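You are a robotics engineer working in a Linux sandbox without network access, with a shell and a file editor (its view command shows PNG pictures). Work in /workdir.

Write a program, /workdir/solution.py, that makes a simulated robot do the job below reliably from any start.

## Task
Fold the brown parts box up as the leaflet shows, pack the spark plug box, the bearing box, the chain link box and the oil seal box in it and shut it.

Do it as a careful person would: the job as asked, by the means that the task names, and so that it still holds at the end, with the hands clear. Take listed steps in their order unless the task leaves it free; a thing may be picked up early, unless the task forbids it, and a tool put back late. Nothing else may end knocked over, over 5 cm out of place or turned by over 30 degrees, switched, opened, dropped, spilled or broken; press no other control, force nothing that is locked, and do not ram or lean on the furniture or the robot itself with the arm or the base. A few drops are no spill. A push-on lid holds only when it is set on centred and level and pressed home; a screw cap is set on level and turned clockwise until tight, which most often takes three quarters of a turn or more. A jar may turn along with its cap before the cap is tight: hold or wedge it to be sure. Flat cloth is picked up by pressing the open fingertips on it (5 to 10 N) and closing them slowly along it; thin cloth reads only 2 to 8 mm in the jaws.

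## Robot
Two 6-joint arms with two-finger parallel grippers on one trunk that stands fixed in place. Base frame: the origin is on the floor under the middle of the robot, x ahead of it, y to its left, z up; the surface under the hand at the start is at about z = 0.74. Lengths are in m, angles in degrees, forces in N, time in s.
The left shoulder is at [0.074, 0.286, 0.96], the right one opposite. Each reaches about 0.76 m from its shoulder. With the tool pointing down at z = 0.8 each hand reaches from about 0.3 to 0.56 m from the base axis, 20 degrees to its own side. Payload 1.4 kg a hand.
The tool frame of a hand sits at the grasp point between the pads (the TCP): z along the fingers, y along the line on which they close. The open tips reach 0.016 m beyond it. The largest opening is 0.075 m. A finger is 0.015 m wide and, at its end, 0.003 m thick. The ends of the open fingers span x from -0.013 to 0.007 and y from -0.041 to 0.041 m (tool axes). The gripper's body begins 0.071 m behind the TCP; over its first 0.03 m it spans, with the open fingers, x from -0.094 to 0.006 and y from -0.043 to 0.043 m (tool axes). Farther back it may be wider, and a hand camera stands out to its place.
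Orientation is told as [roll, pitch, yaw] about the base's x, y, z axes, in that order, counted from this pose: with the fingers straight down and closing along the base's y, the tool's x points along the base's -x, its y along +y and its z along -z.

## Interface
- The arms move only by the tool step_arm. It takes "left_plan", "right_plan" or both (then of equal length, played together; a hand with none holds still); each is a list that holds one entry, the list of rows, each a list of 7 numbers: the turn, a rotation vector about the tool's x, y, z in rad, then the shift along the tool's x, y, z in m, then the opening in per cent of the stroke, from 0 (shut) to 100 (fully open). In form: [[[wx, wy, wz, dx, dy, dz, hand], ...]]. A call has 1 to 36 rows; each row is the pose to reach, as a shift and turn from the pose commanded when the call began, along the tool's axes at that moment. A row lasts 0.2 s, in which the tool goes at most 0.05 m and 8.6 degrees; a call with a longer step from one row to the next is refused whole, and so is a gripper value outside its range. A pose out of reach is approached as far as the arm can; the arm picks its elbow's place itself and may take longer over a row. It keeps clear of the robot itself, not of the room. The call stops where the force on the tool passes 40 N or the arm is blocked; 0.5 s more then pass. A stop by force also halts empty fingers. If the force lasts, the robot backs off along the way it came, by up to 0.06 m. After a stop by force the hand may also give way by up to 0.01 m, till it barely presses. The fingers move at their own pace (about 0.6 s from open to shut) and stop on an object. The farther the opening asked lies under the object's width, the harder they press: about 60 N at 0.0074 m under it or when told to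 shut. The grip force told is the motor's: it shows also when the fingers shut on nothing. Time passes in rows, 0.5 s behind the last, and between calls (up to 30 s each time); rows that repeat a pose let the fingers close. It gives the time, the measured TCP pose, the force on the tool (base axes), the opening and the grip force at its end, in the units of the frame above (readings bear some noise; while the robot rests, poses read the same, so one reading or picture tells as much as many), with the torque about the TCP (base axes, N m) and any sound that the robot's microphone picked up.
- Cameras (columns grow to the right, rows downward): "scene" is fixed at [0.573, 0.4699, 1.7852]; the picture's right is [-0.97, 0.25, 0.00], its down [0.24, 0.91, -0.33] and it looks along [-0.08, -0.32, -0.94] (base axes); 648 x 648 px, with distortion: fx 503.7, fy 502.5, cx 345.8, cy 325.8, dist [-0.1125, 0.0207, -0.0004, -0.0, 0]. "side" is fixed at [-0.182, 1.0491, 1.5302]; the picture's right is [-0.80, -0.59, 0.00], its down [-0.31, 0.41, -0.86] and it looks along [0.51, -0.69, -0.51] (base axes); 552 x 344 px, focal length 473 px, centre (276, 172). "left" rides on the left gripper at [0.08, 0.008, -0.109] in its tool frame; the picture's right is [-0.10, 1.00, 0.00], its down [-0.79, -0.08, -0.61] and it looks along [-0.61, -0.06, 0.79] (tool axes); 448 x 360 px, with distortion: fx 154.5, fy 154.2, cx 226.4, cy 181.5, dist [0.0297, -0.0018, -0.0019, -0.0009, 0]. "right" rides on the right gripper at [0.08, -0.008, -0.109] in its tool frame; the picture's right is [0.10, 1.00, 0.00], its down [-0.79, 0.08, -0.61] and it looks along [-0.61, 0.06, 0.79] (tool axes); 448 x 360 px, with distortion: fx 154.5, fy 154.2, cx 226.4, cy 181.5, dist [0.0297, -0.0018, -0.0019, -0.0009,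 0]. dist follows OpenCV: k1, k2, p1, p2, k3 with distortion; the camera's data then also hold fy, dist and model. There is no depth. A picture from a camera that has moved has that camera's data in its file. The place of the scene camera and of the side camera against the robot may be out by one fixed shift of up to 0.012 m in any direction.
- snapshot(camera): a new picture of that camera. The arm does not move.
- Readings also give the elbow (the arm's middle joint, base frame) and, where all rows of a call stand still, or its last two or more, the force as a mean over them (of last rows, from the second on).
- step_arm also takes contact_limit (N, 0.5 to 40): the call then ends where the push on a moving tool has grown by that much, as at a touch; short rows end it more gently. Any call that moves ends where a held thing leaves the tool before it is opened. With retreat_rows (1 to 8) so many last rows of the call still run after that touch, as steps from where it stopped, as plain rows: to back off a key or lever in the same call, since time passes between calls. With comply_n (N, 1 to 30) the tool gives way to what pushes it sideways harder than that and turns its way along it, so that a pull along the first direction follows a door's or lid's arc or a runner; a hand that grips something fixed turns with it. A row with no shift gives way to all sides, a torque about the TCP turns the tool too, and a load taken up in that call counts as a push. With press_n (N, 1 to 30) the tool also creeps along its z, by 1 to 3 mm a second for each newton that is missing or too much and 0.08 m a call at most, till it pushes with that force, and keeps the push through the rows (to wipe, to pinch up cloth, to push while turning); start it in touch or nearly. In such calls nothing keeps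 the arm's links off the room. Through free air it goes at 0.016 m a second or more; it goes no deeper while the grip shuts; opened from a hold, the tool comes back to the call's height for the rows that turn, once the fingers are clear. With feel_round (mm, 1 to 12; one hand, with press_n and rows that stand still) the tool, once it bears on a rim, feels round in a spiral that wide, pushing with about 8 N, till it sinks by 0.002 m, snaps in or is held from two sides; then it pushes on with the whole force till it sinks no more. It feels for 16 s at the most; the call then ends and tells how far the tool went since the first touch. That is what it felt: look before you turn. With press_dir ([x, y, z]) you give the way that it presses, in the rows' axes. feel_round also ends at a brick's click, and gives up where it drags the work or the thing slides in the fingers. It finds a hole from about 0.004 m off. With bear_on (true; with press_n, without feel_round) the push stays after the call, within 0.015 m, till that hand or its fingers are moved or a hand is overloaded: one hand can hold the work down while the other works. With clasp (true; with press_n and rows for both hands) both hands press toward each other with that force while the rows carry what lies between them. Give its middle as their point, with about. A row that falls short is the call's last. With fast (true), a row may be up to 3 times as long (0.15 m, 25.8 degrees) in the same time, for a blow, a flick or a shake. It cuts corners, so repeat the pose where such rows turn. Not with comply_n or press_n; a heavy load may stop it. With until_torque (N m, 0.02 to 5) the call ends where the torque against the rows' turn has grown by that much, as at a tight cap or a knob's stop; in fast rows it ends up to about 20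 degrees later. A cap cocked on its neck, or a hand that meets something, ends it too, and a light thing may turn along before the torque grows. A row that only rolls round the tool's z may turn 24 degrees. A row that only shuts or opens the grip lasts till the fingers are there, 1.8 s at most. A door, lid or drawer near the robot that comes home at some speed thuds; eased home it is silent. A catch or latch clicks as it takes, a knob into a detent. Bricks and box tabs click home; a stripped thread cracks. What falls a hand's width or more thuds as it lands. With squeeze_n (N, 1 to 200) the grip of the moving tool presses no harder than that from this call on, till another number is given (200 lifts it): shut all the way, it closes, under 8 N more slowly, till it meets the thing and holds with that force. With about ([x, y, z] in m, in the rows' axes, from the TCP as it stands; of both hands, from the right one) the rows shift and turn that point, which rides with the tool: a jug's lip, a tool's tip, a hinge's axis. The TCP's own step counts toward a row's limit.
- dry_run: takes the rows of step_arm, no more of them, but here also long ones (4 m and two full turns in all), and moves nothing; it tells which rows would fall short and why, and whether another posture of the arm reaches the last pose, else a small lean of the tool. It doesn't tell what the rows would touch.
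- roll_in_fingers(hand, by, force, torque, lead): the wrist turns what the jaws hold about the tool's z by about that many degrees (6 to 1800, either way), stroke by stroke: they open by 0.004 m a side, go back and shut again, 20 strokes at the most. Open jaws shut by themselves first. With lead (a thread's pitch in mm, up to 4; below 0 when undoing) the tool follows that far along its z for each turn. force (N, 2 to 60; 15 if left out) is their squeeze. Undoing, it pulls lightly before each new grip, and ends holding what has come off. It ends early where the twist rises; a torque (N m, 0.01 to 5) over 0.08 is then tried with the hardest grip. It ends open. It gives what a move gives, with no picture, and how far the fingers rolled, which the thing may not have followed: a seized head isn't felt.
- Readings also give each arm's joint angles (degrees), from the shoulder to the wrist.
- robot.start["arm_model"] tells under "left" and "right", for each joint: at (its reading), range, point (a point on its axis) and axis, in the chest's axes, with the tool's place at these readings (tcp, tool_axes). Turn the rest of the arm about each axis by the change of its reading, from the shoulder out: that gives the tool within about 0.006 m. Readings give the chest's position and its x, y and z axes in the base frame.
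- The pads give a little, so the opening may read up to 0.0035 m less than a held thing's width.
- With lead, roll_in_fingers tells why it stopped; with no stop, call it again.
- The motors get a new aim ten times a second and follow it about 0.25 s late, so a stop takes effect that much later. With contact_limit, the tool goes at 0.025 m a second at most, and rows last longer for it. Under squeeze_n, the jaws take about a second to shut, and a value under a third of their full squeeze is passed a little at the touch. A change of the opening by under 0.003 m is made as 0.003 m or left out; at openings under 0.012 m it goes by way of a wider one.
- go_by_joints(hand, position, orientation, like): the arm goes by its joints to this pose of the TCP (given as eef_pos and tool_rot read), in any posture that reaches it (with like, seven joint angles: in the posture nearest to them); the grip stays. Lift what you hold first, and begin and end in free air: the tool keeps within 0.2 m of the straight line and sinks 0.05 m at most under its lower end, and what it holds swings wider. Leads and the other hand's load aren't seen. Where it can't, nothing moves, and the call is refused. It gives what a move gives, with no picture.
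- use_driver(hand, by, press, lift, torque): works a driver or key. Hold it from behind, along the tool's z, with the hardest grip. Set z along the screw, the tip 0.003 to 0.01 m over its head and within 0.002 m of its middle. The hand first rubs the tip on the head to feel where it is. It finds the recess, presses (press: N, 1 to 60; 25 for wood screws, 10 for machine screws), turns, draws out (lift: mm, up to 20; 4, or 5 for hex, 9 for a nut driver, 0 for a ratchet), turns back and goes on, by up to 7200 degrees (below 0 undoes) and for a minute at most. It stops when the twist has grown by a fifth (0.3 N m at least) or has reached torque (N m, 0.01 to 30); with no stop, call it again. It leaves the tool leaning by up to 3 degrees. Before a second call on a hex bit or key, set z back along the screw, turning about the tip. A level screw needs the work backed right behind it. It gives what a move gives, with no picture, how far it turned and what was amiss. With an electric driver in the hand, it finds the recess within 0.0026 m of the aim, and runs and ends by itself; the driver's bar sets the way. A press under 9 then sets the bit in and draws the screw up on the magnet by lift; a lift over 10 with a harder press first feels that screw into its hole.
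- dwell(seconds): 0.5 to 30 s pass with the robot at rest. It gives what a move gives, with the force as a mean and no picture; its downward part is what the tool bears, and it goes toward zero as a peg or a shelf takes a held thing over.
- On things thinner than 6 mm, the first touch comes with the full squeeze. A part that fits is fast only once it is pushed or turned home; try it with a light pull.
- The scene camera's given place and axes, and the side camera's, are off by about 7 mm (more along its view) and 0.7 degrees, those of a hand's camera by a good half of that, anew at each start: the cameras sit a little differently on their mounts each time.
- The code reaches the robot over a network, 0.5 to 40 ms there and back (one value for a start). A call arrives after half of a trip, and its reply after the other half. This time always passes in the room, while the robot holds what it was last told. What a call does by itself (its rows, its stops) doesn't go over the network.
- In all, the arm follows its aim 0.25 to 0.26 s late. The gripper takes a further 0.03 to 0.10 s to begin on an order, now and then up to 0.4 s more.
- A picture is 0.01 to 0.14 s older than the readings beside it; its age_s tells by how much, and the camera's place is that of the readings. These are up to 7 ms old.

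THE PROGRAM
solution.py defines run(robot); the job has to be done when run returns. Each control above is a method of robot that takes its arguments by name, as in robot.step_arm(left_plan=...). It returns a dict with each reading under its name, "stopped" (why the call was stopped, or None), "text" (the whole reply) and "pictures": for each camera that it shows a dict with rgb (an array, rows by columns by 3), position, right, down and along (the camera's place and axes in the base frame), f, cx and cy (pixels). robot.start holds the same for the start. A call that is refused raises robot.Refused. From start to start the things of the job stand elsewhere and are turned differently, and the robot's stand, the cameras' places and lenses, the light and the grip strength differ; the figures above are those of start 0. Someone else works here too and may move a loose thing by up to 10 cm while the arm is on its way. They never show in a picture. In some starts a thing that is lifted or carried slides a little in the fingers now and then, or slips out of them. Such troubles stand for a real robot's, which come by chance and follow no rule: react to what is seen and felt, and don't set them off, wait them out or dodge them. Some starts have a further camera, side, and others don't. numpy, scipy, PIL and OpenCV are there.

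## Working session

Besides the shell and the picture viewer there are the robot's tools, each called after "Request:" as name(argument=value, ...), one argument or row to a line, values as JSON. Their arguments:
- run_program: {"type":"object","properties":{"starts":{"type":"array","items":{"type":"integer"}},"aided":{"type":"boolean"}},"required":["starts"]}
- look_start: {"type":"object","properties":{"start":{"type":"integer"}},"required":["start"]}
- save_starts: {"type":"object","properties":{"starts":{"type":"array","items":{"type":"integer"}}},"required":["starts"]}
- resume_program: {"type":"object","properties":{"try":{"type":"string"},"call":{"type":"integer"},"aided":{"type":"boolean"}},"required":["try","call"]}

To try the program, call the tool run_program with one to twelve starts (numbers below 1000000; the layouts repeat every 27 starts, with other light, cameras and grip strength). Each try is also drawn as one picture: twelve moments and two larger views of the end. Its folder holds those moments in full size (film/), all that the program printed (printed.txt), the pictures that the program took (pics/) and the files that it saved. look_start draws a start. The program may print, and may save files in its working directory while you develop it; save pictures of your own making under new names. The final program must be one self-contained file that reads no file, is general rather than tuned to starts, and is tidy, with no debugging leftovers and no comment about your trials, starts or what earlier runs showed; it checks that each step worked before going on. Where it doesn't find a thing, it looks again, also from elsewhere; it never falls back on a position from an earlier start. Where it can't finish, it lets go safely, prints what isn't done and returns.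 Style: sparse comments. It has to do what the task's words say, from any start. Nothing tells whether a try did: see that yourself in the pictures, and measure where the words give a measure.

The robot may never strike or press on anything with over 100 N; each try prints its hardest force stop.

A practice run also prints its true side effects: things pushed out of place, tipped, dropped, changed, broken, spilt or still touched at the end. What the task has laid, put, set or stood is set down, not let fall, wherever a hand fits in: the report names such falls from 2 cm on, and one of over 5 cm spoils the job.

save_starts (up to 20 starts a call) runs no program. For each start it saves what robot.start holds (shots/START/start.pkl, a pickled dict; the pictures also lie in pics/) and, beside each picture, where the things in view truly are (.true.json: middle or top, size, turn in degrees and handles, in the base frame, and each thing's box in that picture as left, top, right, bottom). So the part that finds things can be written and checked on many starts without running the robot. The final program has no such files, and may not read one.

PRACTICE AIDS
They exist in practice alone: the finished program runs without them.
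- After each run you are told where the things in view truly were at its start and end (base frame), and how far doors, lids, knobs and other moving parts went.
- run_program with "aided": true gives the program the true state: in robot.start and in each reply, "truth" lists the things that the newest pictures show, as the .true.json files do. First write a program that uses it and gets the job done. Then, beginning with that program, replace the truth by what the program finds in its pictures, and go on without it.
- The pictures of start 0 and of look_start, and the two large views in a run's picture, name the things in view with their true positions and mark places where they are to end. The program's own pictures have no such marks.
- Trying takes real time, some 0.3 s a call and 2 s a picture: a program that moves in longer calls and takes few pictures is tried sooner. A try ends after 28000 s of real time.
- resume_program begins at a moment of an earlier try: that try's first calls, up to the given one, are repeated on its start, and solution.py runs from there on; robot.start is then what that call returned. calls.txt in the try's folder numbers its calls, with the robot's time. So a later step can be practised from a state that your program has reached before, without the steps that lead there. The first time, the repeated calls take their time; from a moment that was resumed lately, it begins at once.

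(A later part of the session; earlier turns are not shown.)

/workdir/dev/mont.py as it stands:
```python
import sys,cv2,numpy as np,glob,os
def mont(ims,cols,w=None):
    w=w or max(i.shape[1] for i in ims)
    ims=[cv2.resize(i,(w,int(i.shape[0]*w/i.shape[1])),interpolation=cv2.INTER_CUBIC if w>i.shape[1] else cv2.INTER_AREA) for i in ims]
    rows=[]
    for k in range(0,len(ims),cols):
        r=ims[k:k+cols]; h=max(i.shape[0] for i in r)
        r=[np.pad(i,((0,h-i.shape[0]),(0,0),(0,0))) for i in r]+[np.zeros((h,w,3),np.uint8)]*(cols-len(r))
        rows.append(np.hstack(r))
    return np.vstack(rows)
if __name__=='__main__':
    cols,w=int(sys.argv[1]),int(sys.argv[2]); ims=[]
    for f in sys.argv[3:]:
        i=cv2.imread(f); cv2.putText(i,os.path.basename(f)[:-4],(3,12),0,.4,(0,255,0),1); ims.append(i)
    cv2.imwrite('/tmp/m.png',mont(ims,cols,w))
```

```bash
cd /workdir && cat src/c_arm.py dev/lab.py
```

```text
from b_card import *  # build: drop

JOINTS = [0, 1, 3, 4, 5, 6]
STIFFNESS = vec(350, 350, 300, 50, 20, 15) * 1000 * np.pi / 180
FRICTION = vec(0.08, 0.27, 0.12, 0.6, 0.6, 0.6)
STROKE = 75.0
TIP = vec(2, 0, 16)



def beads(*capsules):
    return np.array([[*p, r] for a, b, r in capsules for p in np.linspace(a, b, 2 + int(norm(vec(*a) - b) / r))])


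HAND = beads(((2, 0, 10), (-6, 0, -10), 9), ((-12, 0, -24), (-32, 0, -52), 22), ((-5, 0, -40), (-8, 0, -60), 18),
             ((-55, 0, -58), (-60, 0, -60), 22), ((-43, 0, -105), (-43, 0, -165), 32),
             *[((-80, y, -86), (-8, y, -86), 17) for y in (-29, 0, 29)],
             ((-15, 0, -150), (85, 0, -132), 7), ((92, 0, -124), (93, 0, -126), 21))


class Arm:
    def __init__(self, start, side):
        self.side = side
        self.name = "left" if side == LEFT else "right"
        model = start["arm_model"][self.name]
        chest = 1000 * vec(*start["chest position"])
        self.at = np.array(model["at"])[JOINTS]
        self.low, self.high = np.array(model["range"])[JOINTS].T + [[4], [-4]]
        self.high[2] = 160
        self.points = 1000 * np.array(model["point"])[JOINTS] + chest
        self.axes = unit(np.array(model["axis"])[JOINTS])
        self.tool = pose(nearest_rotation(model["tool_axes"]).T, 1000 * vec(*model["tcp"]) + chest)
        self.offset, self.shift = np.zeros(6), np.zeros(3)
        self.q = np.array(start[self.name + "_joint angles"])[JOINTS]
        self.read(start)
        self.settle()
        self.opening = self.width

    def read(self, reply):
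        n = self.name
        R = Rotation.from_euler("xyz", reply[n + "_tool_rot"], degrees=True).as_matrix() @ DOWN
        self.reading = pose(R, 1000 * vec(*reply[n + "_eef_pos"]))
        self.q = np.array(reply[n + "_joint angles"])[JOINTS]
        self.width = 1000 * reply[n + "_width"]
        self.force = vec(*reply[n + "_force"])
        self.torque = 1000 * vec(*reply[n + "_wrist_torque"])

    def settle(self, q=None):
        self.aim = self.goal = self.q if q is None else q
        self.drag, self.push = np.zeros(6), np.zeros(3)

    def chain(self, q):
        T, points, axes = np.eye(4), [], []
        for p, a, d in zip(self.points, self.axes, q - self.at):
            points.append(apply(T, p))
            axes.append(T[:3, :3] @ a)
            T = T @ turn_about(a, p, d)
        return T @ self.tool, np.array(points), np.array(axes)

    def fk(self, q):
        return self.chain(q)[0]

    def jacobian(self, q, tip=TIP):
        """The true tool pose at these motor angles, and how the tip shifts and turns with each."""
        T, points, axes = self.chain(q + self.offset)
        return pose(None, self.shift) @ T, np.radians(cross(axes, apply(T, tip) - points)).T, axes.T

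    @property
    def now(self):
        return self.jacobian(self.q)[0]

    def tip(self, tip=TIP):
        return apply(self.now, tip)

    def bulk(self, q):
        """Spheres (x, y, z, radius) that cover the arm."""
        T, points, axes = self.chain(q + self.offset)
        _, shoulder, elbow, wrist, knuckle, _ = points
        crook = elbow + 55 * cross(unit(wrist - elbow), axes[2])
        links = beads((shoulder, elbow, 45), (crook, wrist, 40), (wrist - 15 * axes[3], wrist + 15 * axes[3], 36),
                      (wrist, knuckle, 32), (knuckle, knuckle - 20 * axes[4], 34))
        return np.vstack([np.c_[apply(T, HAND[:, :3]), HAND[:, 3]], links]) + [*self.shift, 0]

    def solve(self, point, R, tip=TIP, q=None):
        """Motor angles that bring the tip to the point; the tool leans off R where the joints need it."""
        q = np.clip(self.goal if q is None else q, self.low, self.high)
        for _ in range(60):
            T, Jp, Jr = self.jacobian(q, tip)
            miss = point - apply(T, tip)
            J = np.vstack([Jp, 0.15 * Jr])
            e = np.r_[miss, 0.15 * rotvec(R @ T[:3, :3].T)]
            free = np.ones(6, bool)
            for _ in range(3):
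                A = J * free
                step = np.linalg.solve(A.T @ A + 0.004 * np.eye(6), A.T @ e)
                stuck = free & (((q >= self.high) & (step > 0)) | ((q <= self.low) & (step < 0)))
                if not stuck.any():
                    break
                free &= ~stuck
            size = np.abs(step).max()
            q = np.clip(q + step * min(1, 15 / (size + 1e-9)), self.low, self.high)
            if size < 0.02:
                break
        T = self.jacobian(q)[0]
        return q, norm(point - apply(T, tip)), norm(rotvec(R @ T[:3, :3].T))

    def spring(self, q, force, tip):
        """How far the joints' aim has to lie beyond q for the tip to push with that force."""
        return np.degrees(self.jacobian(q, tip)[1].T @ force) / STIFFNESS


def gap(a, b):
    return (norm(a[:, None, :3] - b[:, :3]) - a[:, 3:] - b[:, 3]).min()


class Way:
    """A place for a fingertip in the base frame, with the push it is to give there."""

    def __init__(self, point, R, tip=TIP, opening=None, push=(0, 0, 0), speed=150):
        self.point, self.R, self.tip, self.opening = vec(*point), R, vec(*tip), opening
        self.push, self.speed = vec(*push), speed


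class Rig:
    def __init__(self, robot):
        self.robot = robot
        self.arms = {s: Arm(robot.start, s) for s in (LEFT, RIGHT)}
        self.text = ""

    def call(self, control, **arguments):
        reply = getattr(self.robot, control)(**arguments)
        if "left_eef_pos" in reply:
            self.text = reply["text"]
            for arm in self.arms.values():
                arm.read(reply)
        return reply

    def wait(self, seconds):
        self.call("dwell", seconds=seconds)

    def jump(self, side, q):
        arm = self.arms[side]
        T = arm.fk(q)
        self.call("go_by_joints", hand=arm.name, position=(T[:3, 3] / 1000).tolist(),
                  orientation=Rotation.from_matrix(T[:3, :3] @ DOWN).as_euler("xyz", degrees=True).tolist(),
                  like=np.insert(q, 2, 0).tolist())
        arm.settle(q)

    def plan(self, side, ways):
        """For each way, rows of (goal, drag, push, aim, opening) that lead the arm there."""
        arm = self.arms[side]
        q, drag, push, aim, opening = arm.goal, arm.drag, arm.push, arm.aim, arm.opening
        legs = []
        for way in ways:
            rows = []
            legs.append(rows)
            end, miss, _ = arm.solve(way.point, way.R, way.tip, q)
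            if miss > 6:
                raise Failed(f"the {arm.name} hand can't reach {np.round(way.point)}")
            A, B = (arm.jacobian(k)[0] @ pose(None, way.tip) for k in (q, end))
            push0, opening0 = push, opening
            opening1 = opening if way.opening is None else way.opening
            steps = max(norm(B[:3, 3] - A[:3, 3]) / (0.2 * way.speed), norm(rotvec(A[:3, :3].T @ B[:3, :3])) / 6,
                        norm(way.push - push) / 6, abs(opening1 - opening) / 25, 1)
            for t in np.linspace(0, 1, int(np.ceil(steps)) + 1)[1:]:
                T = blend(A, B, t)
                last, q = q, end if t == 1 else arm.solve(T[:3, 3], T[:3, :3], way.tip, q)[0]
                drag = np.clip(drag + 3 * (q - last), -FRICTION, FRICTION)
                push, opening = push0 + t * (way.push - push0), opening0 + t * (opening1 - opening0)
                before, aim = aim, np.clip(q + drag + arm.spring(q, push, way.tip), arm.low - 3, arm.high + 3)
                D = inv(arm.fk(before)) @ arm.fk(aim)
                parts = int(max(norm(D[:3, 3]) / 45, norm(rotvec(D[:3, :3])) / 8)) + 1
                rows += [(q, drag, push, before + (aim - before) * (k + 1) / parts, opening) for k in range(parts)]
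        return legs

    def play(self, plans, carrying=False, **options):
        plans = {s: rows for s, rows in plans.items() if rows}
        length = max(map(len, plans.values()), default=0)
        queue = [{s: rows[min(i, len(rows) - 1)] for s, rows in plans.items()} for i in range(length)]
        for _ in range(length + 3):
            if not queue:
                break
            batch, queue = queue[:36], queue[36:]
            arguments = dict(options)
            for s in plans:
                arm = self.arms[s]
                back, steps = inv(arm.fk(arm.aim)), []
                for row in batch:
                    arm.goal, arm.drag, arm.push, arm.aim, arm.opening = row[s]
                    D = back @ arm.fk(arm.aim)
                    steps.append([*np.radians(rotvec(D[:3, :3])).tolist(), *(D[:3, 3] / 1000).tolist(),
                                  float(np.clip(100 * arm.opening / STROKE, 0, 100))])
                arguments[arm.name + "_plan"] = [steps]
            stopped = self.call("step_arm", **arguments)["stopped"]
            if stopped or "out of reach" in self.text:
                for s in plans:
                    self.arms[s].settle()
                if carrying or "left the tool" not in (stopped or ""):
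                    raise Failed(f"the arm stopped: {stopped or 'out of reach'}")
                rest = batch[int(re.search(r"row (\d+)", stopped)[1]) - 1:]
                queue = [{s: (*row[:3], (row[3] + self.arms[s].q) / 2, row[4]) for s, row in rest[0].items()}] + rest + queue

    def move(self, ways, **options):
        plans = {s: self.plan(s, w) for s, w in ways.items()}
        if len({len(legs) for legs in plans.values()}) == 1:
            for legs in zip(*plans.values()):
                n = max(map(len, legs))
                for rows in legs:
                    rows[:] = [rows[i * len(rows) // n] for i in range(n)]
        self.play({s: sum(legs, []) for s, legs in plans.items()}, **options)
import sys,pickle,builtins,os,glob
sys.path[:0]=['/workdir/src','/workdir/dev']
from c_arm import *
np.set_printoptions(precision=1,suppress=True,linewidth=200)
NAMES={'inner wall':'inner','wall top':'top','front wall':'front','back wall':'back','lid':'lid','lid flap':'flap'}
for s,n in ((LEFT,'left'),(RIGHT,'right')):
    NAMES.update({n+' side':('side',s),n+' front ear':('front ear',s),n+' back ear':('back ear',s),n+' lid wing':('wing',s)})
def short(k): return k if isinstance(k,str) else 'LR'[k[1]>0]+''.join(w[0] for w in k[0].split())
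def log(*a):
    if os.environ.get('DRY'): return builtins.print(*a)
    with open('log.txt','a') as f: builtins.print(*a,file=f)
def truth_state(things,angles=None,B=None):
    angles=dict(angles or {}); seen=[]; P=[];Q=[]
    for t in things or []:
        if 'now' in t: k=NAMES[t['name'][16:]]; angles[k]=t['now']; seen.append((k,t))
    F=fold(angles)
    for k,t in seen:
        if PANELS[k][0]=='bottom': P.append(hinge(k)[1]); Q.append(1000*vec(*t['pivot']))
    for t in things or []:
        if t['name']=='brown parts box':
            P.append(vec(0,0,MID)); Q.append(1000*vec(*t['centre'])); yaw=t['yaw']
            P=np.array(P);Q=np.array(Q); R=rot(Z,yaw)
            if len(P)>3: R=Rotation.align_vectors(Q-Q.mean(0),P-P.mean(0))[0].as_matrix()
            B=pose(R,Q.mean(0)-R@P.mean(0))
            if abs(B[2,3]-TABLE)<1.5 and B[2,2]>cos(.8): B=flat_pose(B[0,3],B[1,3],yaw_of(B))
    K=[k for k,t in seen]; kids=[(k,1000*vec(*t['pivot'])) for k,t in seen if PANELS[k][0]=='lid' or k=='lid']
    if kids and B is not None and not('lid' in K and 'back' in K):
        free=[k for k in('back','lid') if k not in K]
        def res(x):
            F=fold({**angles,**dict(zip(free,x))}); o=[]
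            for k,p in kids:
                ax,h=hinge(k); T=B@F[PANELS[k][0]]; o+=list(cross(T[:3,:3]@ax,p-apply(T,h)))
            return np.r_[o,.001*(x-x0)]
        x0=vec(*[angles.get(k,0) for k in free]); angles.update(zip(free,least_squares(res,x0).x))
    return angles,B,K
class Lab(Rig):
    def __init__(s,robot,start=0,ck=None):
        super().__init__(robot); s.pics=[]; s.n=0
        if ck:
            d=pickle.load(open(sorted(glob.glob(f'/workdir/runs/{ck[0]}_start{start}/ck_{ck[1]}.pkl'))[-1],'rb')); s.__dict__.update(d)
        else:
            o=pickle.load(open('/workdir/dev/offs.pkl','rb'))
            for a in s.arms.values():
                if (start,a.name) in o: a.offset,a.shift=o[start,a.name][:6],o[start,a.name][6:]
            s.angles,s.B,_=truth_state(robot.start['truth']); s.start={k:v for k,v in robot.start.items()}
            s.clock=0
    def call(s,c,**k):
        s.n+=1; r=super().call(c,**k); s.clock=r.get('clock',s.clock)
        for w in re.findall(r'.{0,60}(?:click|sound|hear|microph).{0,60}',r['text']): log('   SOUND',s.n,c,w)
        if c=='step_arm':
            x=[l for l in r['text'].split('\n') if not l.startswith(('left_','right_','clock','chest','left joints','right joints'))]
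            if x: log('   #',s.n,x,[a.force.round() for a in s.arms.values()])
        return r
    def plan(s,side,ways):
        a=s.arms[side]; q=a.goal; E=[]
        for w in ways: q,m,e=a.solve(w.point,w.R,w.tip,q); E.append(round(e))
        if max(E)>4: log('   lean off',a.name,E)
        return super().plan(side,ways)
    def play(s,plans,**o):
        n=max(map(len,plans.values())); Q=lambda k,i: plans[k][min(i,len(plans[k])-1)][0] if k in plans else s.arms[k].q
        g=[gap(s.arms[-1].bulk(Q(-1,i)),s.arms[1].bulk(Q(1,i))) for i in range(n)]
        if min(g)<25: log(f'   gap {min(g):.0f} at row {np.argmin(g)}/{n}')
        for k in plans:
            c=[min(S[(S[:,2]-S[:,3]<895)&(S[:,0]>60)][:,[0,3]]@(1,-1),default=999) for S in (s.arms[k].bulk(r[0])[:len(HAND)] for r in plans[k])]
            if min(c)<180: log(f'   body {min(c):.0f} at row {np.argmin(c)}/{n}')
        super().play(plans,**o)
    def expect(s,*a,**k): pass
    def ck(s,name):
        pickle.dump({k:v for k,v in s.__dict__.items() if k not in('robot','pics')},open(f'ck_{name}.pkl','wb')); log('CHECKPOINT',name,'call',s.n)
    def see(s,*cams):
        seen=[]
        for c in cams or ('scene',):
            r=s.call('snapshot',camera=c); s.truth=r['truth']; s.angles,s.B,k=truth_state(r['truth'],s.angles,s.B); seen+=k
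            s.pics.append(dict(n=s.n,cam=c,pic=r['pictures'][c],truth=r['truth'],q={k:a.q for k,a in s.arms.items()},width={k:a.width for k,a in s.arms.items()},push={k:a.push for k,a in s.arms.items()}))
        for p in s.pics[-len(cams or 'x'):]: p.update(angles=dict(s.angles),B=s.B,seen=seen)
        return seen
    def rep(s,tag,side=None,tip=TIP,cams=('scene',)):
        seen=s.see(*cams); o=f'{s.n} t={s.clock} {tag}'
        if side:
            a=s.arms[side]; Bi=inv(s.B)
            o+=f' goal{apply(Bi@a.jacobian(a.goal)[0],tip)} tip{apply(Bi,a.tip(tip))} F{(a.force@s.B[:3,:3]).round()} w{a.width:.1f}'
        log(o,f'box{s.B[:3,3].round()} {yaw_of(s.B):.1f} t{np.degrees(np.arccos(min(1,s.B[2,2]))):.0f}',' '.join(f"{short(k)}={v:.{int(k in('top','inner','front'))}f}{'' if k in seen else '?'}" for k,v in s.angles.items() if abs(v)>1.5))
    def W(s,p,R,tip=TIP,w=None,push=(0,0,0),v=150): return Way(apply(s.B,p),s.B[:3,:3]@R,tip,w,s.B[:3,:3]@vec(*push),v)
    def go(s,side,*ways,**k): s.move({side:ways},**k)
    def hop(s,side,way): s.jump(side,s.arms[side].solve(way.point,way.R,way.tip)[0])
    def here(s,side,tip=TIP): return apply(inv(s.B),s.arms[side].tip(tip))
    def save(s): pickle.dump(dict(start=s.start,pics=s.pics),open('pics.pkl','wb'))
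def hand(out=0,back=0,side=LEFT,turn=0):
    """fingers down; hand leaning `out` to its own side and `back` toward the robot; camera toward the robot turned by `turn` to the outside"""
    return facing((-side*np.tan(np.radians(out)),np.tan(np.radians(back)),-1),rot(Z,side*turn)@-Y)

class Dry(Lab):
    def __init__(s,B,angles={},start=0):
        class R: pass
        R.start=pickle.load(open('/workdir/runs/021_start0/pics.pkl','rb'))['start']; super().__init__(R,start); s.B=B; s.angles=dict(angles)
        for a in s.arms.values(): a.offset*=0; a.shift*=0
    def call(s,c,**k):
        s.n+=1
        for a in s.arms.values(): a.q=a.goal
        return dict(stopped=None)
    def jump(s,side,q): super().jump(side,q); s.arms[side].q=q
    def see(s,*c): return []
    def rep(s,tag,*a,**k): log(tag)
    def ck(s,n): pass
    def expect(s,A={},**k): s.angles.update(A); s.angles.update(k)
```

```bash
cd /workdir && cat dev/prim.py
```

```text
from lab import *
def finger(w):
    z=np.arange(16,-72,-2.); t=np.interp(-z,[-16,0,20,38,55,71],[1.4,3.9,8.7,16,26,26]); back=np.maximum(z-19,-70)
    P=[np.c_[x+0*z,s*(w/2+y)+0*z,z] for s in(1,-1) for x in (8,back,(8+back)/2) for y in (0,t)]
    return np.vstack(P)
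def inside(name,p,m=0):
    O=np.array(PANELS[name][3],float); E=np.roll(O,-1,0)-O; d=p[:,None,:2]-O
    c=(E[:,0]*d[...,1]-E[:,1]*d[...,0])/norm(E); a=np.sign(np.sum(O[:,0]*np.roll(O[:,1],-1)-O[:,1]*np.roll(O[:,0],-1)))
    return (a*c>-m).all(1)
def touch(angles,name,x,y,R,tip=TIP,w=0):
    T=fold(angles)[name]; P=apply(T,(x,y,0)); L=apply(inv(T),(finger(w)-tip)@R.T+P)
    k=inside(name,L,.5); return P-T[:3,2]*max(0,L[k,2].max()),T[:3,2]
def hold(b,s,x,y,out=20,back=10,N=20,f=(0,0),turn=0,z=3):
    R=hand(out,back,s,turn); b.held=(s,vec(x,y,z),R)
    b.go(s,b.W(vec(x,y,z)-R[:,2]*70,R,w=0),b.W(vec(x,y,z)-R[:,2]*8,R),b.W((x,y,z),R,v=40),b.W((x,y,z),R,push=(0,0,-N)),b.W((x,y,z),R,push=(*f,-N)))
def unhold(b,up=85):
    s,p,R=b.held; b.go(s,b.W(p,R),b.W(p-R[:,2]*up,R))
def lift(b,s,H,u,L,R,w,F,fmax,top):
    W=b.W; cam=(b.arms[s].name,); H=vec(*H,0); u=vec(*u,0)
    tip=TIP+(0,np.sign(R[:,1]@u)*w/2,0)
    b.go(s,W(H+u*(L+10)+70*Z,R,tip,w),W(H+u*(L+10)+20*Z,R,tip),W(H+u*(L+7)+6*Z,R,tip,v=40),W(H+u*(L+6),R,tip,v=25),W(H+u*L,R,tip,v=20,push=-3*u-2*Z),W(H+u*L,R,tip,push=-3*u-12*Z))
    log('  seat',b.here(s,tip)); z=b.here(s,tip)[2]; ways=[W(H+u*L+z*Z,R,tip,push=-F*u-14*Z)]
    for a in range(0,top+1,5):
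        f=min(fmax,a/5); r=u*cos(a)+Z*sin(a); t=Z*cos(a)-u*sin(a); c=u*cos(a/2)+Z*sin(a/2)
        ways.append(W(H+r*L+z*Z,R,tip,push=-F*min(1,1.3-a/70)*c+f*t,v=20*L/50))
    b.go(s,*ways); b.rep(f'lift{a}',s,tip,cam)
    p=b.here(s,tip); b.go(s,W(p,R,tip),W(H+u*(L+10)+p[2]*.7*Z,R,tip)); b.rep('off',s,tip,cam)
def sweep(b,s,name,x,y,R,A,f=3,v=50,hinge=None,tip=TIP,w=0,lead=0):
    ways=[]
    for a in A:
        p,n=touch({**b.angles,(hinge or name):a},name,x,y,R,tip,w); ways.append(b.W(p+n*lead,R,tip,w,push=f*n,v=v))
    return ways
def side(b,s,hold_s=5,over=140):
    W=b.W; cam=(b.arms[s].name,); k=('side',s)
    b.move({s:[W((s*160,0,90),hand(10,5,s))],-s:[W((-s*40,0,90),hand(22,10,-s),w=0)]})
    hold(b,-s,-s*10,0,22,N=33,f=(s*8,0))
    lift(b,s,(s*96.5,0),(s,0),51.5,hand(8,0,s),30,26,2.5,40)
    R=hand(28,6,s)
    b.go(s,W((s*160,0,22),R,w=0),W((s*156,0,8),R),*sweep(b,s,k,s*138,0,R,[*range(20,over,10),over],f=4)); b.rep('138',s,TIP,cam)
    b.wait(hold_s)
    b.go(s,*sweep(b,s,k,s*140,0,R,(120,100,80,65),f=0),W((s*140,0,80),R)); b.expect({k:78}); b.rep('off',s,TIP,cam+('scene',))
def ear(b,s,e,stops=((-15,0,15,30,45,60,75,90),(105,120,135,150,160))):
    W=b.W; cam=(b.arms[s].name,); k=('front ear' if e<0 else 'back ear',s); I=np.interp; A=dict(b.angles)
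    def R(a):
        if e<0: return hand(I(a,[0,45,90,150],[32,25,12,5]),I(a,[0,45,110,150],[15,28,28,15]),s,I(a,[0,60,120],[-10,-30,0]))
        return hand(I(a,[0,45,90,150],[32,20,8,3]),I(a,[0,45,110,150],[0,0,0,0]),s,0)
    def at(a,f=1.2,v=70):
        p,n=touch({**A,k:a},k,s*I(a,[30,90],[113,128]),e*I(a,[30,90],[120,113]),R(a)); return W(p,R(a),w=0,push=f*n,v=v)
    a0=A.get(k,0)-15; p=apply(inv(b.B),at(a0).point); b.go(s,W(p-R(0)[:,2]*70,R(0),w=0),at(a0))
    for st in stops: b.go(s,*map(at,st)); b.rep(f'ear{st[-1]}',s,TIP,cam)
    b.wait(2)
    w=[at(a,f=0,v=100) for a in range(st[-1]-15,60,-15)]; p=apply(inv(b.B),w[-1].point)
    b.go(s,*w,W(p+Z*60,R(70))); b.expect({k:80}); b.rep('off',s,TIP,cam+('scene',))
def upright(b,s,to=92):
    W=b.W; cam=(b.arms[s].name,); k=('side',s); R=hand(20,6,s)
    b.go(s,W((s*135,-20,85),R),*sweep(b,s,k,s*138,-20,R,(55,70,80,to),f=1.5)); b.rep('pushed',s,TIP,cam)
    b.go(s,*sweep(b,s,k,s*138,-20,R,(70,),f=0),W((s*125,-20,85),R)); b.rep('off',s,TIP,cam)
def drag(b,goal,N=9,mu=1.):
    B=b.B; R={s:rot(Z,-90)@hand(15,10,s) for s in(-1,1)}
    P={s:apply(inv(B),B[:3,3]+rot(Z,-wrap(yaw_of(goal)-yaw_of(B))/2)@vec(0,-s*122,3)) for s in(-1,1)}
    at=lambda s,t,z=0: apply(blend(B,goal,t),P[s])+z*Z
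    b.move({s:[Way(at(s,0,60),R[s],opening=0),Way(at(s,0,8),R[s]),Way(at(s,0),R[s],speed=40),Way(at(s,0),R[s],push=-N*Z)] for s in(-1,1)})
    n=int(max(norm(at(s,1)-at(s,0)) for s in(-1,1))/10)+1
    b.move({s:[Way(at(s,t),R[s],push=-N*Z+mu*N*unit(at(s,t)-at(s,t-.01))) for t in np.linspace(0,1,n+1)[1:]]+[Way(at(s,1),R[s],push=-N*Z),Way(at(s,1),R[s]),Way(at(s,1,70),R[s])] for s in(-1,1)})
    b.rep('dragged')
def front_up(b,s):
    W=b.W; x=s*55; R=hand(14,5,s,90)
    b.go(s,W((s*90,-150,100),hand(5,0,s,45)),W((x,-185,90),R))
    lift(b,s,(x,-71.6),(0,-1),112.4,R,30,24,1.8,45); b.expect(front=30)
def roll(b,s,x=55):
    W=b.W; x=s*x; cam=(b.arms[s].name,); R=hand(16,3,s,90); g=np.sign(R[1,1]); tip=lambda w: TIP+(0,g*(w/2+.7),0)
    A=dict(b.angles); a0=A['front']; assert a0>5
    def at(a,phi,w=60,f=2,r=38,v=60):
        p,n=touch({**A,'front':a,'top':(t:=np.interp(phi,[0,40,90,120,180],[0,26,72,85,90])),'inner':phi-t},'inner',x,-129.4-r,R,tip(w),w); return W(p,R,tip(w),w,push=f*n,v=v)
    phi=A.get('top',0)+A.get('inner',0)
    def edge(a,out=0,up=0,f=3):
        Ra=hand(16,np.interp(a,[40,90],[16,3]),s,90); E=on_card({**A,'front':a},'inner',x,-184)
        d=np.interp(a,[15,90],[12,18]); return W(E+Ra[:,2]*d+(0,-out-1.5-.12*d,up),Ra,TIP,0,push=(0,f*(out==0),f*cos(a)*(out==0)),v=70)
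    b.go(s,edge(a0,12,40),edge(a0,12),*[edge(a) for a in np.linspace(a0,90,9)]); b.rep('up',s,TIP,cam+('scene',))
    b.go(s,*[at(88,k,f=3,w=min(60,10+k)) for k in (30,45,60)]); b.rep('60',s,tip(60),cam)
    b.go(s,*[at(88,k,f=4) for k in (75,88)]); b.rep('88',s,tip(60),cam)
    def arc(phi,r=44,f=4,pull=3,v=50):
        d=Y*sin(phi)+Z*cos(phi); n=Y*cos(phi)-Z*sin(phi); P=vec(x,-65,53)+r*d-1.5*n; w=float(np.clip(P[1]+79,12,60))
        return W(P,R,tip(w),w,push=f*n+pull*d,v=v)
    b.go(s,arc(90),arc(105)); b.rep('105',s,tip(b.arms[s].width),cam)
    b.go(s,arc(120),arc(135)); b.rep('135',s,tip(b.arms[s].width),cam)
    b.go(s,arc(150),arc(160)); b.rep('160',s,tip(b.arms[s].width),cam)
    b.go(s,arc(170),arc(180)); b.rep('180',s,tip(b.arms[s].width),cam); b.ck('180')
    rock(b,s,x)
def rock(b,s,x):
    W=b.W; cam=(b.arms[s].name,); R=hand(16,2,s,90)
    for a in (0,6,-6,-12,-18,0):
        b.go(s,*[W((x,-68.5,10),rot(X,a)@R,TIP,0)]*(3 if a else 4),squeeze_n=200); b.rep(f'rock{a}',s,TIP,cam)
    b.go(s,W((x,-68,10),R,TIP,30),squeeze_n=200); b.rep('open',s,TIP,cam)
    b.go(s,W((x,-68,100),R,TIP,30)); b.rep('up',s,TIP,cam+('scene',))
def which(robot): return {0.434:0,0.424:19,0.458:23}[robot.start['truth'][0]['centre'][0]]
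def tilt(b,s,e,deg=50,back=-3,y=0,N=30):
    W=b.W; cam=(b.arms[s].name,); k=('side',s); a=b.angles[k]; O=vec(0,0,0)
    def at(a,M=np.eye(4),r=30,**kw):
        T=M@turn_about(*hinge(k),a-90); R=facing((0,np.tan(np.radians(back)),-1),-Y)
        return W(apply(T,(s*96.5,y,1.5+r)),T[:3,:3]@R,O,**kw)
    b.go(s,at(a,r=100,w=36),at(a,r=60),at(a,v=80))
    b.go(s,*[at(90,w=0)]*5,squeeze_n=N); b.rep('grip',s,O,cam)
    M=lambda t: turn_about(-e*X,vec(0,e*71.6,0),t)
    B=b.B
    b.go(s,*[at(90,M(t),push=-3*Z) for t in np.linspace(0,deg,8)[1:]]); b.rep('tilted',s,O,cam+('scene',)); b.B=B
    b.go(s,*[at(90,M(t),push=-1*Z) for t in np.linspace(deg,0,8)[1:]],at(90,w=30),at(90,r=100),squeeze_n=200); b.rep('down',s,O,cam+('scene',))
def shift(b,s,goal,y=0,N=30):
    W=b.W; cam=(b.arms[s].name,); k=('side',s); O=vec(0,0,0); R=hand(0,8,s); B=b.B
    at=lambda r=30,**kw: W((s*96.5,y,1.5+r),R,O,**kw)
    b.go(s,at(100,w=36),at(60),at(v=80)); b.go(s,*[at(w=0)]*5,squeeze_n=N)
    ways=[]
    for t in np.linspace(0,1,8)[1:]: b.B=blend(B,goal,t); ways.append(at(v=100))
    b.go(s,*ways); b.go(s,at(w=36),at(36),at(100),squeeze_n=200); b.rep('shifted',s,O,cam+('scene',))
O=vec(0,0,0)
def rais(b,s):
    W=b.W; cam=(b.arms[s].name,); A=dict(b.angles); R=hand(48,12,s)
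    def at(a,l=0,f=2.5,dx=0,gap=0):
        p,n=touch({**A,'back':a,'lid':l},'lid' if 0 else ('wing',s),s*116,212,R); return W(p+(s*dx,0,0)-n*gap,R,w=0,push=f*n,v=100)
    a0=A['back']; p=apply(inv(b.B),at(a0,gap=5).point)
    b.go(s,W(p+(s*40,0,70),R,w=0),at(a0,0,0,30,5),at(a0,0,0,0,5),*[at(a) for a in np.linspace(a0,90,9)],at(90,8)); b.rep('raised',s,TIP,cam+('scene',))
    b.go(s,*[at(a,0,0) for a in (80,65,50)],at(40,0,0),at(40,0,0,40)); b.expect(back=45); b.rep('off',s,TIP,cam+('scene',))
def flap_way(b,s,A,dx=0,**k):
    T=fold(A)['flap']; return b.W(apply(T,(s*(72+dx),280,1.5)),T[:3,:3]@facing(-s*X,-Y),O,**k)
def chain(b,s,*stops):
    cam=(b.arms[s].name,); A=dict(b.angles); K=('back','lid','flap'); v=vec(*[A.get(k,0) for k in K])
    at=lambda a,**k: flap_way(b,s,dict(zip(K,a)),**k)
    b.hop(s,at(v,dx=60)); b.go(s,at(v,dx=60,w=55)); b.rep('near',s,O,cam); v=vec(*[b.angles.get(k,0) for k in K]); b.go(s,at(v,dx=50),at(v,v=100)); b.go(s,*[at(v,w=0)]*5,squeeze_n=30); b.rep('grip',s,O,cam)
    for st in stops:
        st=vec(*st); n=int(np.abs(st-v).max()/10)+1
        b.go(s,*[at(v+(st-v)*t,v=120) for t in np.linspace(0,1,n+1)[1:]]); v=st; b.rep(f'chain{st}',s,O,cam+('scene',))
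    b.go(s,at(v,w=45),at(v,w=45),at(v,dx=60),squeeze_n=200); b.expect(dict(zip(K,v))); b.rep('off',s,O,cam+('scene',))
def wings(b):
    W=b.W; A=dict(b.angles); S=(LEFT,RIGHT); cams=('left','right')
    R0=lambda s: facing((-s*sin(30),-cos(30),0),s*X)
    def at(s,a,up=0,**k):
        T=fold({**A,('wing',s):a})['wing',s]; R=T[:3,:3]@R0(s); return W(apply(T,(s*122,218,1.5))-R[:,2]*up,R,TIP,**k)
    a0={s:A.get(('wing',s),0) for s in S}
    for s in S: b.hop(s,at(s,a0[s],60))
    b.move({s:[at(s,a0[s],60,w=40),at(s,a0[s],v=80)] for s in S}); b.move({s:[at(s,a0[s],w=0)]*5 for s in S},squeeze_n=25); b.rep('grip',RIGHT,TIP,cams)
    b.move({s:[at(s,a) for a in np.linspace(a0[s],100,11)[1:]] for s in S}); b.rep('twist',RIGHT,TIP,cams+('scene',))
    b.move({s:[at(s,a) for a in (85,70,55)]+[at(s,55,w=30)]*2+[at(s,55,55)] for s in S},squeeze_n=200); b.rep('off',RIGHT,TIP,cams+('scene',)); b.ck('twisted')
    pinch_wings(b)
def pinch_wings(b):
    W=b.W; A=dict(b.angles); S=(LEFT,RIGHT); cams=('left','right'); T=fold(A)['lid']
    def at(s,u,n,up=0,back=6,**k):
        R=T[:3,:3]@facing((-s*sin(30),-cos(30),0),s*X)
        return W(apply(T,(s*(92.5+u),220,(n-back)/2))-R[:,2]*up,R,TIP,w=n+back,**k)
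    b.move({s:[at(s,45,14,55),at(s,45,14,v=80)] for s in S})
    for st in ([(30,20),(15,25),(0,27)],[(-12,25),(-22,20)],[(-26,10),(-26,-6),(-26,-6),(-26,-6)]):
        b.move({s:[at(s,*p,v=60) for p in st] for s in S}); b.rep(f'pinch{st[-1]}',RIGHT,TIP,cams)
    b.move({s:[at(s,-22,20),at(s,-12,25),at(s,10,27),at(s,25,27),at(s,25,27,60)] for s in S}); b.rep('off',RIGHT,TIP,cams+('scene',))
def wing(b,s,to=110):
    W=b.W; cam=(b.arms[s].name,); k=('wing',s); b.see(*cam,'scene'); A=dict(b.angles)
    R0=facing((-s*sin(35),-cos(35),0),s*X)
    def at(a,up=0,**kw):
        T=fold({**A,k:a})[k]; R=T[:3,:3]@R0; return W(apply(T,(s*120,216,1.5))-R[:,2]*up,R,TIP,**kw)
    a0=A.get(k,0)
    b.hop(s,at(a0,60)); b.go(s,at(a0,60,w=40),at(a0,v=80)); b.go(s,*[at(a0,w=0)]*5,squeeze_n=25); b.rep('grip',s,TIP,cam)
    b.go(s,*[at(a) for a in np.linspace(a0,to,11)[1:]]); b.rep('twist',s,TIP,cam)
    b.go(s,*[at(a) for a in (90,75,60)],*[at(60,w=30)]*2,at(60,55),squeeze_n=200); b.expect({k:58}); b.rep('off',s,TIP,cam+('scene',))
    T=fold(b.angles)['lid']; R=T[:3,:3]@R0
    def on(u,n,up=0,back=6,**kw): return W(apply(T,(s*(92.5+u),220,(n-back)/2))-R[:,2]*up,R,TIP,w=n+back,**kw)
    b.go(s,on(45,20,55),on(45,20,v=80))
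    for st in ([(25,24),(10,27),(0,27)],[(-12,25),(-22,20)],[(-26,10),(-26,-6),(-26,-6),(-26,-6)]):
        b.go(s,*[on(*p,v=60) for p in st]); b.rep(f'pinch{st[-1]}',s,TIP,cam)
    b.go(s,on(-24,15),on(-18,25),on(-5,32),on(15,32),on(30,32),on(30,32,60)); b.expect({k:96}); b.rep('off',s,TIP,cam+('scene',))

def shut(b,s):
    W=b.W; A=dict(b.angles); cams=('scene','left','right'); Ra=hand(35,30,-s,90); Rb=hand(35,12,s,60)
    def lid(a,l,r=105,f=2,gap=0,v=80):
        p,n=touch({**A,'back':a,'lid':l},'lid',s*20,122.7+r,Rb); return W(p-n*gap,Rb,w=0,push=f*n,v=v)
    def flap(l,a,f=3,gap=0,y=293):
        p,n=touch({**A,'back':90,'lid':l,'flap':a},'flap',-s*15,y,Ra); return W(p-n*gap,Ra,w=0,push=f*n,v=60)
    a0,l0,f0=A['back'],A['lid'],A['flap']
    b.go(-s,W((-s*60,-110,130),Ra,w=0),W((-s*15,-85,60),Ra),W((-s*15,-77,42),Ra,v=50))
    p=apply(inv(b.B),lid(a0,l0,gap=15).point); b.hop(s,W(p+(s*30,10,70),Rb)); b.go(s,W(p+(s*30,10,70),Rb,w=0),W(p,Rb)); b.rep('behind',s,TIP,cams)
    b.go(s,*[lid(a,l0) for a in np.linspace(a0,90,7)]); b.rep('back up',s,TIP,cams)
    b.go(s,*[lid(90,l,f=3) for l in np.linspace(l0,62,4)]); b.rep('e28',s,TIP,cams); b.ck('e28')
    b.go(-s,W((-s*15,-100,60),Ra),flap(62,f0,0,15),*[flap(62,a) for a in np.linspace(f0,104,5)]); b.rep('flap in',-s,TIP,cams)
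    b.move({s:[lid(90,l,f=8,v=30) for l in (66,70,74,78)],-s:[W((-s*15,-59,62),Ra,push=3*Y,v=30)]*4}); b.rep('e12',-s,TIP,cams)
    b.go(-s,W((-s*25,-85,70),Ra),W((-s*70,-100,130),Ra)); b.rep('A off',s,TIP,cams)
    b.go(s,*[lid(90,l,f=10,v=30) for l in (82,86,90)],lid(90,90,f=15)); b.rep('e0',s,TIP,cams)
    b.go(s,lid(90,90,f=0),lid(90,90,f=0,gap=30),W((s*120,0,150),Rb)); b.rep('off',s,TIP,cams); b.wait(5); b.rep('later',s,TIP,cams+('side',))
def flat(b,s,k,over):
    W=b.W; cam=(b.arms[s].name,); b.see('scene',*cam); a0=b.angles['back']; A={}; B=b.B; I=np.interp
    Ra=hand(28,22,-s); xa,ya=(s*10,165) if k=='flap' else (s*10,190)
    if k=='flap': x,y=s*60,286; Rb=lambda a: hand(I(a,[30,90],[55,45]),I(a,[0,60],[22,12]),s)
    else: x,y=s*124,205; Rb=lambda a: hand(I(a,[30,120],[42,25]),20,s)
    def press(a,gap=0,N=0,v=80):
        T=fold({'back':a})['lid']; return W(apply(T,(xa,ya,3+gap)),Ra,w=0,push=-N*Z,v=v)
    def at(a,f=3,gap=0):
        p,n=touch({k:a},k,x,y,Rb(a)); p=p-n*gap; p[2]=max(p[2],3); return W(p,Rb(a),w=0,push=f*n,v=70)
    p=vec(x,y,5)
    b.hop(s,W((s*175,y-25,70),Rb(0))); b.hop(-s,press(a0,70))
    b.move({s:[W((s*175,y-25,70),Rb(0),w=0),W((s*150,y,20),Rb(0)),W(p,Rb(0),v=80)],-s:[press(a0,70),press(a0,30),press(a0,10)]})
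    b.go(-s,*[press(a) for a in np.linspace(a0,0,5)],press(0,N=18)); b.rep('flat',-s,TIP,cam+('scene',)); b.B=B
    b.go(s,*[at(a) for a in (*range(40,over,10),over)],*([at(over,12)]*2 if over>150 else [])); b.rep('over',s,TIP,cam); b.B=B
    w=[at(a,0) for a in range(over-15,int(.55*over-25),-15)]; p=apply(inv(B),w[-1].point)
    b.move({s:w+[W(p+(s*70,0,50),Rb(60))]}); b.go(-s,*[press(a) for a in np.linspace(0,a0+5,5)],press(a0,70)); b.rep('off',s,TIP,cam+('scene',))
```

Request:
resume_program(
  try="047_start0",
  call=167,
  aided=true,
)

```text
start 0: the program ran to its end; ended at 280 s after 28 calls; force stops 1, the hardest at 51 N; side effects: none; picture: runs/051_start0/film.png
truly, at the start (base frame, m): brown parts box middle [0.434, 0.036, 0.741], turned -108.0 degrees; spark plug box middle [0.468, -0.346, 0.76], turned 53.0 degrees; brown parts box inside top [0.436, 0.035, 0.743], turned -108.0 degrees; bearing box middle [0.519, -0.279, 0.758], turned 53.0 degrees; chain link box middle [0.375, -0.276, 0.758], turned 53.0 degrees; oil seal box middle [0.427, -0.209, 0.757], turned 53.0 degrees; brown parts box inner wall middle [0.287, 0.083, 0.741], turned to -0.0 degrees (shut 90.0, open 0.0); brown parts box wall top middle [0.314, 0.074, 0.741], turned to -0.0 degrees (shut 90.0, open 0.0); brown parts box front wall middle [0.341, 0.066, 0.741], turned to -0.0 degrees (shut 90.0, open 0.0); brown parts box right front ear middle [0.304, -0.051, 0.741], turned to -0.0 degrees (shut 90.0, open 0.0); brown parts box right side middle [0.397, -0.08, 0.741], turned to 0.0 degrees (shut 90.0, open 0.0); brown parts box left front ear middle [0.378, 0.182, 0.741], turned to -0.0 degrees (shut 90.0, open 0.0); order board middle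 [0.449, -0.276, 0.744], turned 53.0 degrees; brown parts box left side middle [0.471, 0.152, 0.741], turned to 0.0 degrees (shut 90.0, open 0.0); brown parts box back wall middle [0.527, 0.006, 0.741], turned to -0.0 degrees (shut 90.0, open 0.0); brown parts box right back ear middle [0.489, -0.11, 0.741], turned to 0.0 degrees (shut 90.0, open 0.0)
truly, at the end (base frame, m): brown parts box middle [0.387, -0.015, 0.777], turned -84.0 degrees; spark plug box middle [0.468, -0.346, 0.76], turned 53.0 degrees; brown parts box inside top [0.389, -0.015, 0.778], turned -84.0 degrees; bearing box middle [0.519, -0.279, 0.758], turned 53.0 degrees; chain link box middle [0.375, -0.276, 0.758], turned 53.0 degrees; oil seal box middle [0.427, -0.209, 0.757], turned 53.0 degrees; brown parts box lid middle [0.566, 0.005, 0.742], turned to -0.0 degrees (shut 90.0, open 0.0); brown parts box right lid wing middle [0.581, -0.105, 0.742], turned to 0.0 degrees (shut 90.0, open 0.0); brown parts box back wall middle [0.474, -0.005, 0.741], turned to 29.9 degrees (shut 90.0, open 0.0); brown parts box lid flap middle [0.653, 0.015, 0.742], turned to 0.1 degrees (shut 90.0, open 0.0); brown parts box right back ear middle [0.467, -0.074, 0.765], turned to 88.4 degrees (shut 90.0, open 0.0); brown parts box left back ear middle [0.452, 0.061, 0.765], turned to 88.9 degrees (shut 90.0, open 0.0); brown parts box left lid wing middle [0.556, 0.116, 0.742], turned to 0.1 degrees (shut 90.0, open 0.0); order board middle [0.449, -0.276, 0.744], turned 53.0 degrees; brown parts box right side middle [0.411, -0.109, 0.799], turned to 90.3 degrees (shut 90.0, open 0.0); brown parts box left side middle [0.389, 0.082, 0.799], turned to 89.7 degrees (shut 90.0, open 0.0)
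truly, parts that move: brown parts box inner wall turns from 90 (shut) to 0 (open) degrees: -0 at the start, -0 to 99.1 on the way, 99.1 at the end; brown parts box wall top turns from 90 (shut) to 0 (open) degrees: -0 at the start, -0 to 80 on the way, 79.9 at the end; brown parts box front wall turns from 90 (shut) to 0 (open) degrees: -0 at the start, -0 to 89.5 on the way, 89.5 at the end; brown parts box right front ear turns from 90 (shut) to 0 (open) degrees: -0 at the start, -0 to 89.6 on the way, 89.6 at the end; brown parts box right side turns from 90 (shut) to 0 (open) degrees: 0 at the start, 0 to 90.3 on the way, 90.3 at the end; brown parts box left front ear turns from 90 (shut) to 0 (open) degrees: -0 at the start, -0 to 89.6 on the way, 89.6 at the end; brown parts box left side turns from 90 (shut) to 0 (open) degrees: 0 at the start, 0 to 90.4 on the way, 89.7 at the end; brown parts box back wall turns from 90 (shut) to 0 (open) degrees: -0 at the start, -0 to 33.9 on the way, 29.9 at the end
```

```bash
cd /workdir && cat runs/051_start0/log.txt; cat dev/view.py; cat dev/l2
```

```text
176 t=260.1 shifted goal[ 95.1   0.1 101.5] tip[ 94.1   2.3 100.8] F[ 0.  1. -2.] w36.4 box[346.  19. 740.] -90.5 t0 inner=99.1 top=79.9 front=89.5 Rfe=90 Rs=90 Lfe=90? Ls=90 back=34 Rbe=89 Lbe=90
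CHECKPOINT near call 176
184 t=268.3 flat goal[ -7.9 125.5  34.7] tip[ -9.3 121.9  27.5] F[ -6. -16.  17.] w0.0 box[386. -15. 776.] -83.5 t30 inner=99.1 top=79.9 front=89.5? Rfe=90? Rs=90 Lfe=90? Ls=90 back=30 Rbe=88 Lbe=89
   lean off right [5, 6, 6, 4, 3, 1, 0, 0, 0]
186 t=270.8 over goal[ 51.7 175.4  97. ] tip[ 50.6 170.4  88.7] F[ 0. 12.  3.] w0.0 box[386. -15. 776.] -83.5 t30 inner=99.1 top=79.9 front=89.5? Rfe=90? Rs=90 Lfe=90? Ls=90 back=30 Rbe=88 Lbe=89
   lean off right [0, 1, 3, 6, 6, 6]
190 t=276.0 off goal[127.1 197.7 137.7] tip[129.5 197.4 135.7] F[0. 9. 0.] w0.0 box[386. -15. 776.] -83.5 t30 inner=99.1 top=79.9 front=89.5 Rfe=90? Rs=90 Lfe=90 Ls=90 back=30 Rbe=88 Lbe=89
CHECKPOINT flap call 190
   lean off right [18, 18, 16]
   lean off left [12, 11, 11]
   # 195 ['stops so far: 1, the hardest at 51 N', 'stopped in row 6 (right hand): the force on the tool passed its limit at 51 N (the readings are from after the stop); the commanded pose is now the measured one'] [array([ 1., -1., -3.]), array([ 4., -4.,  6.])]
the arm stopped: stopped in row 6 (right hand): the force on the tool passed its limit at 51 N (the readings are from after the stop); the commanded pose is now the measured one
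import sys,glob,os,cv2,pickle,numpy as np
from mont import mont
# usage: view.py run[_startN] cams n0 n1|- cols width [x0 y0 x1 y1]
a=sys.argv[1:]
run=a.pop(0) if a[0][0].isdigit() else ''
d=sorted(glob.glob(f'/workdir/runs/{run}*'),key=os.path.getmtime)[-1]
cams=a[0].split(','); ims=[]
sel=[int(x) for x in a[1].split(',') if x] if a[2]=='-' else range(int(a[1]),int(a[2])+1)
for p in pickle.load(open(d+'/pics.pkl','rb'))['pics']:
    if p['cam'] in cams and (p['n'] in sel or a[2]=='-' and any(0<k-p['n']<len(cams) for k in sel)):
        i=p['pic']['rgb'][...,::-1]; w=int(a[4]); h=w*4//5
        if p['cam'] in('scene','side'):
            from base import project
            c=project(p['pic'],p['B'][:3,3]/1000+(0,0,.03)); r=int(os.environ.get('R',110))
            i=cv2.getRectSubPix(np.ascontiguousarray(i),(2*r,2*r*4//5),tuple(map(float,c)))
        elif len(a)>5: x0,y0,x1,y1=map(int,a[5:9]); i=i[y0:y1,x0:x1]
        i=cv2.resize(i,(w,h),interpolation=cv2.INTER_CUBIC)
        cv2.putText(i,f"{p['n']} {p['cam']}",(3,14),0,.5,(0,255,0),1); ims.append(i)
cv2.imwrite('/tmp/m.png',mont(ims[:24],int(a[3]))); print(d,len(ims))
#!/bin/bash
/workdir/dev/ll | sed -E 's/ t=[0-9.]*//; s/ (inner|top|front|Rfe|Lfe)=[-0-9.?]+//g; s/ +/ /g; s/\. / /g; s/\.\]/]/g' | cut -c1-${1:-220}
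```

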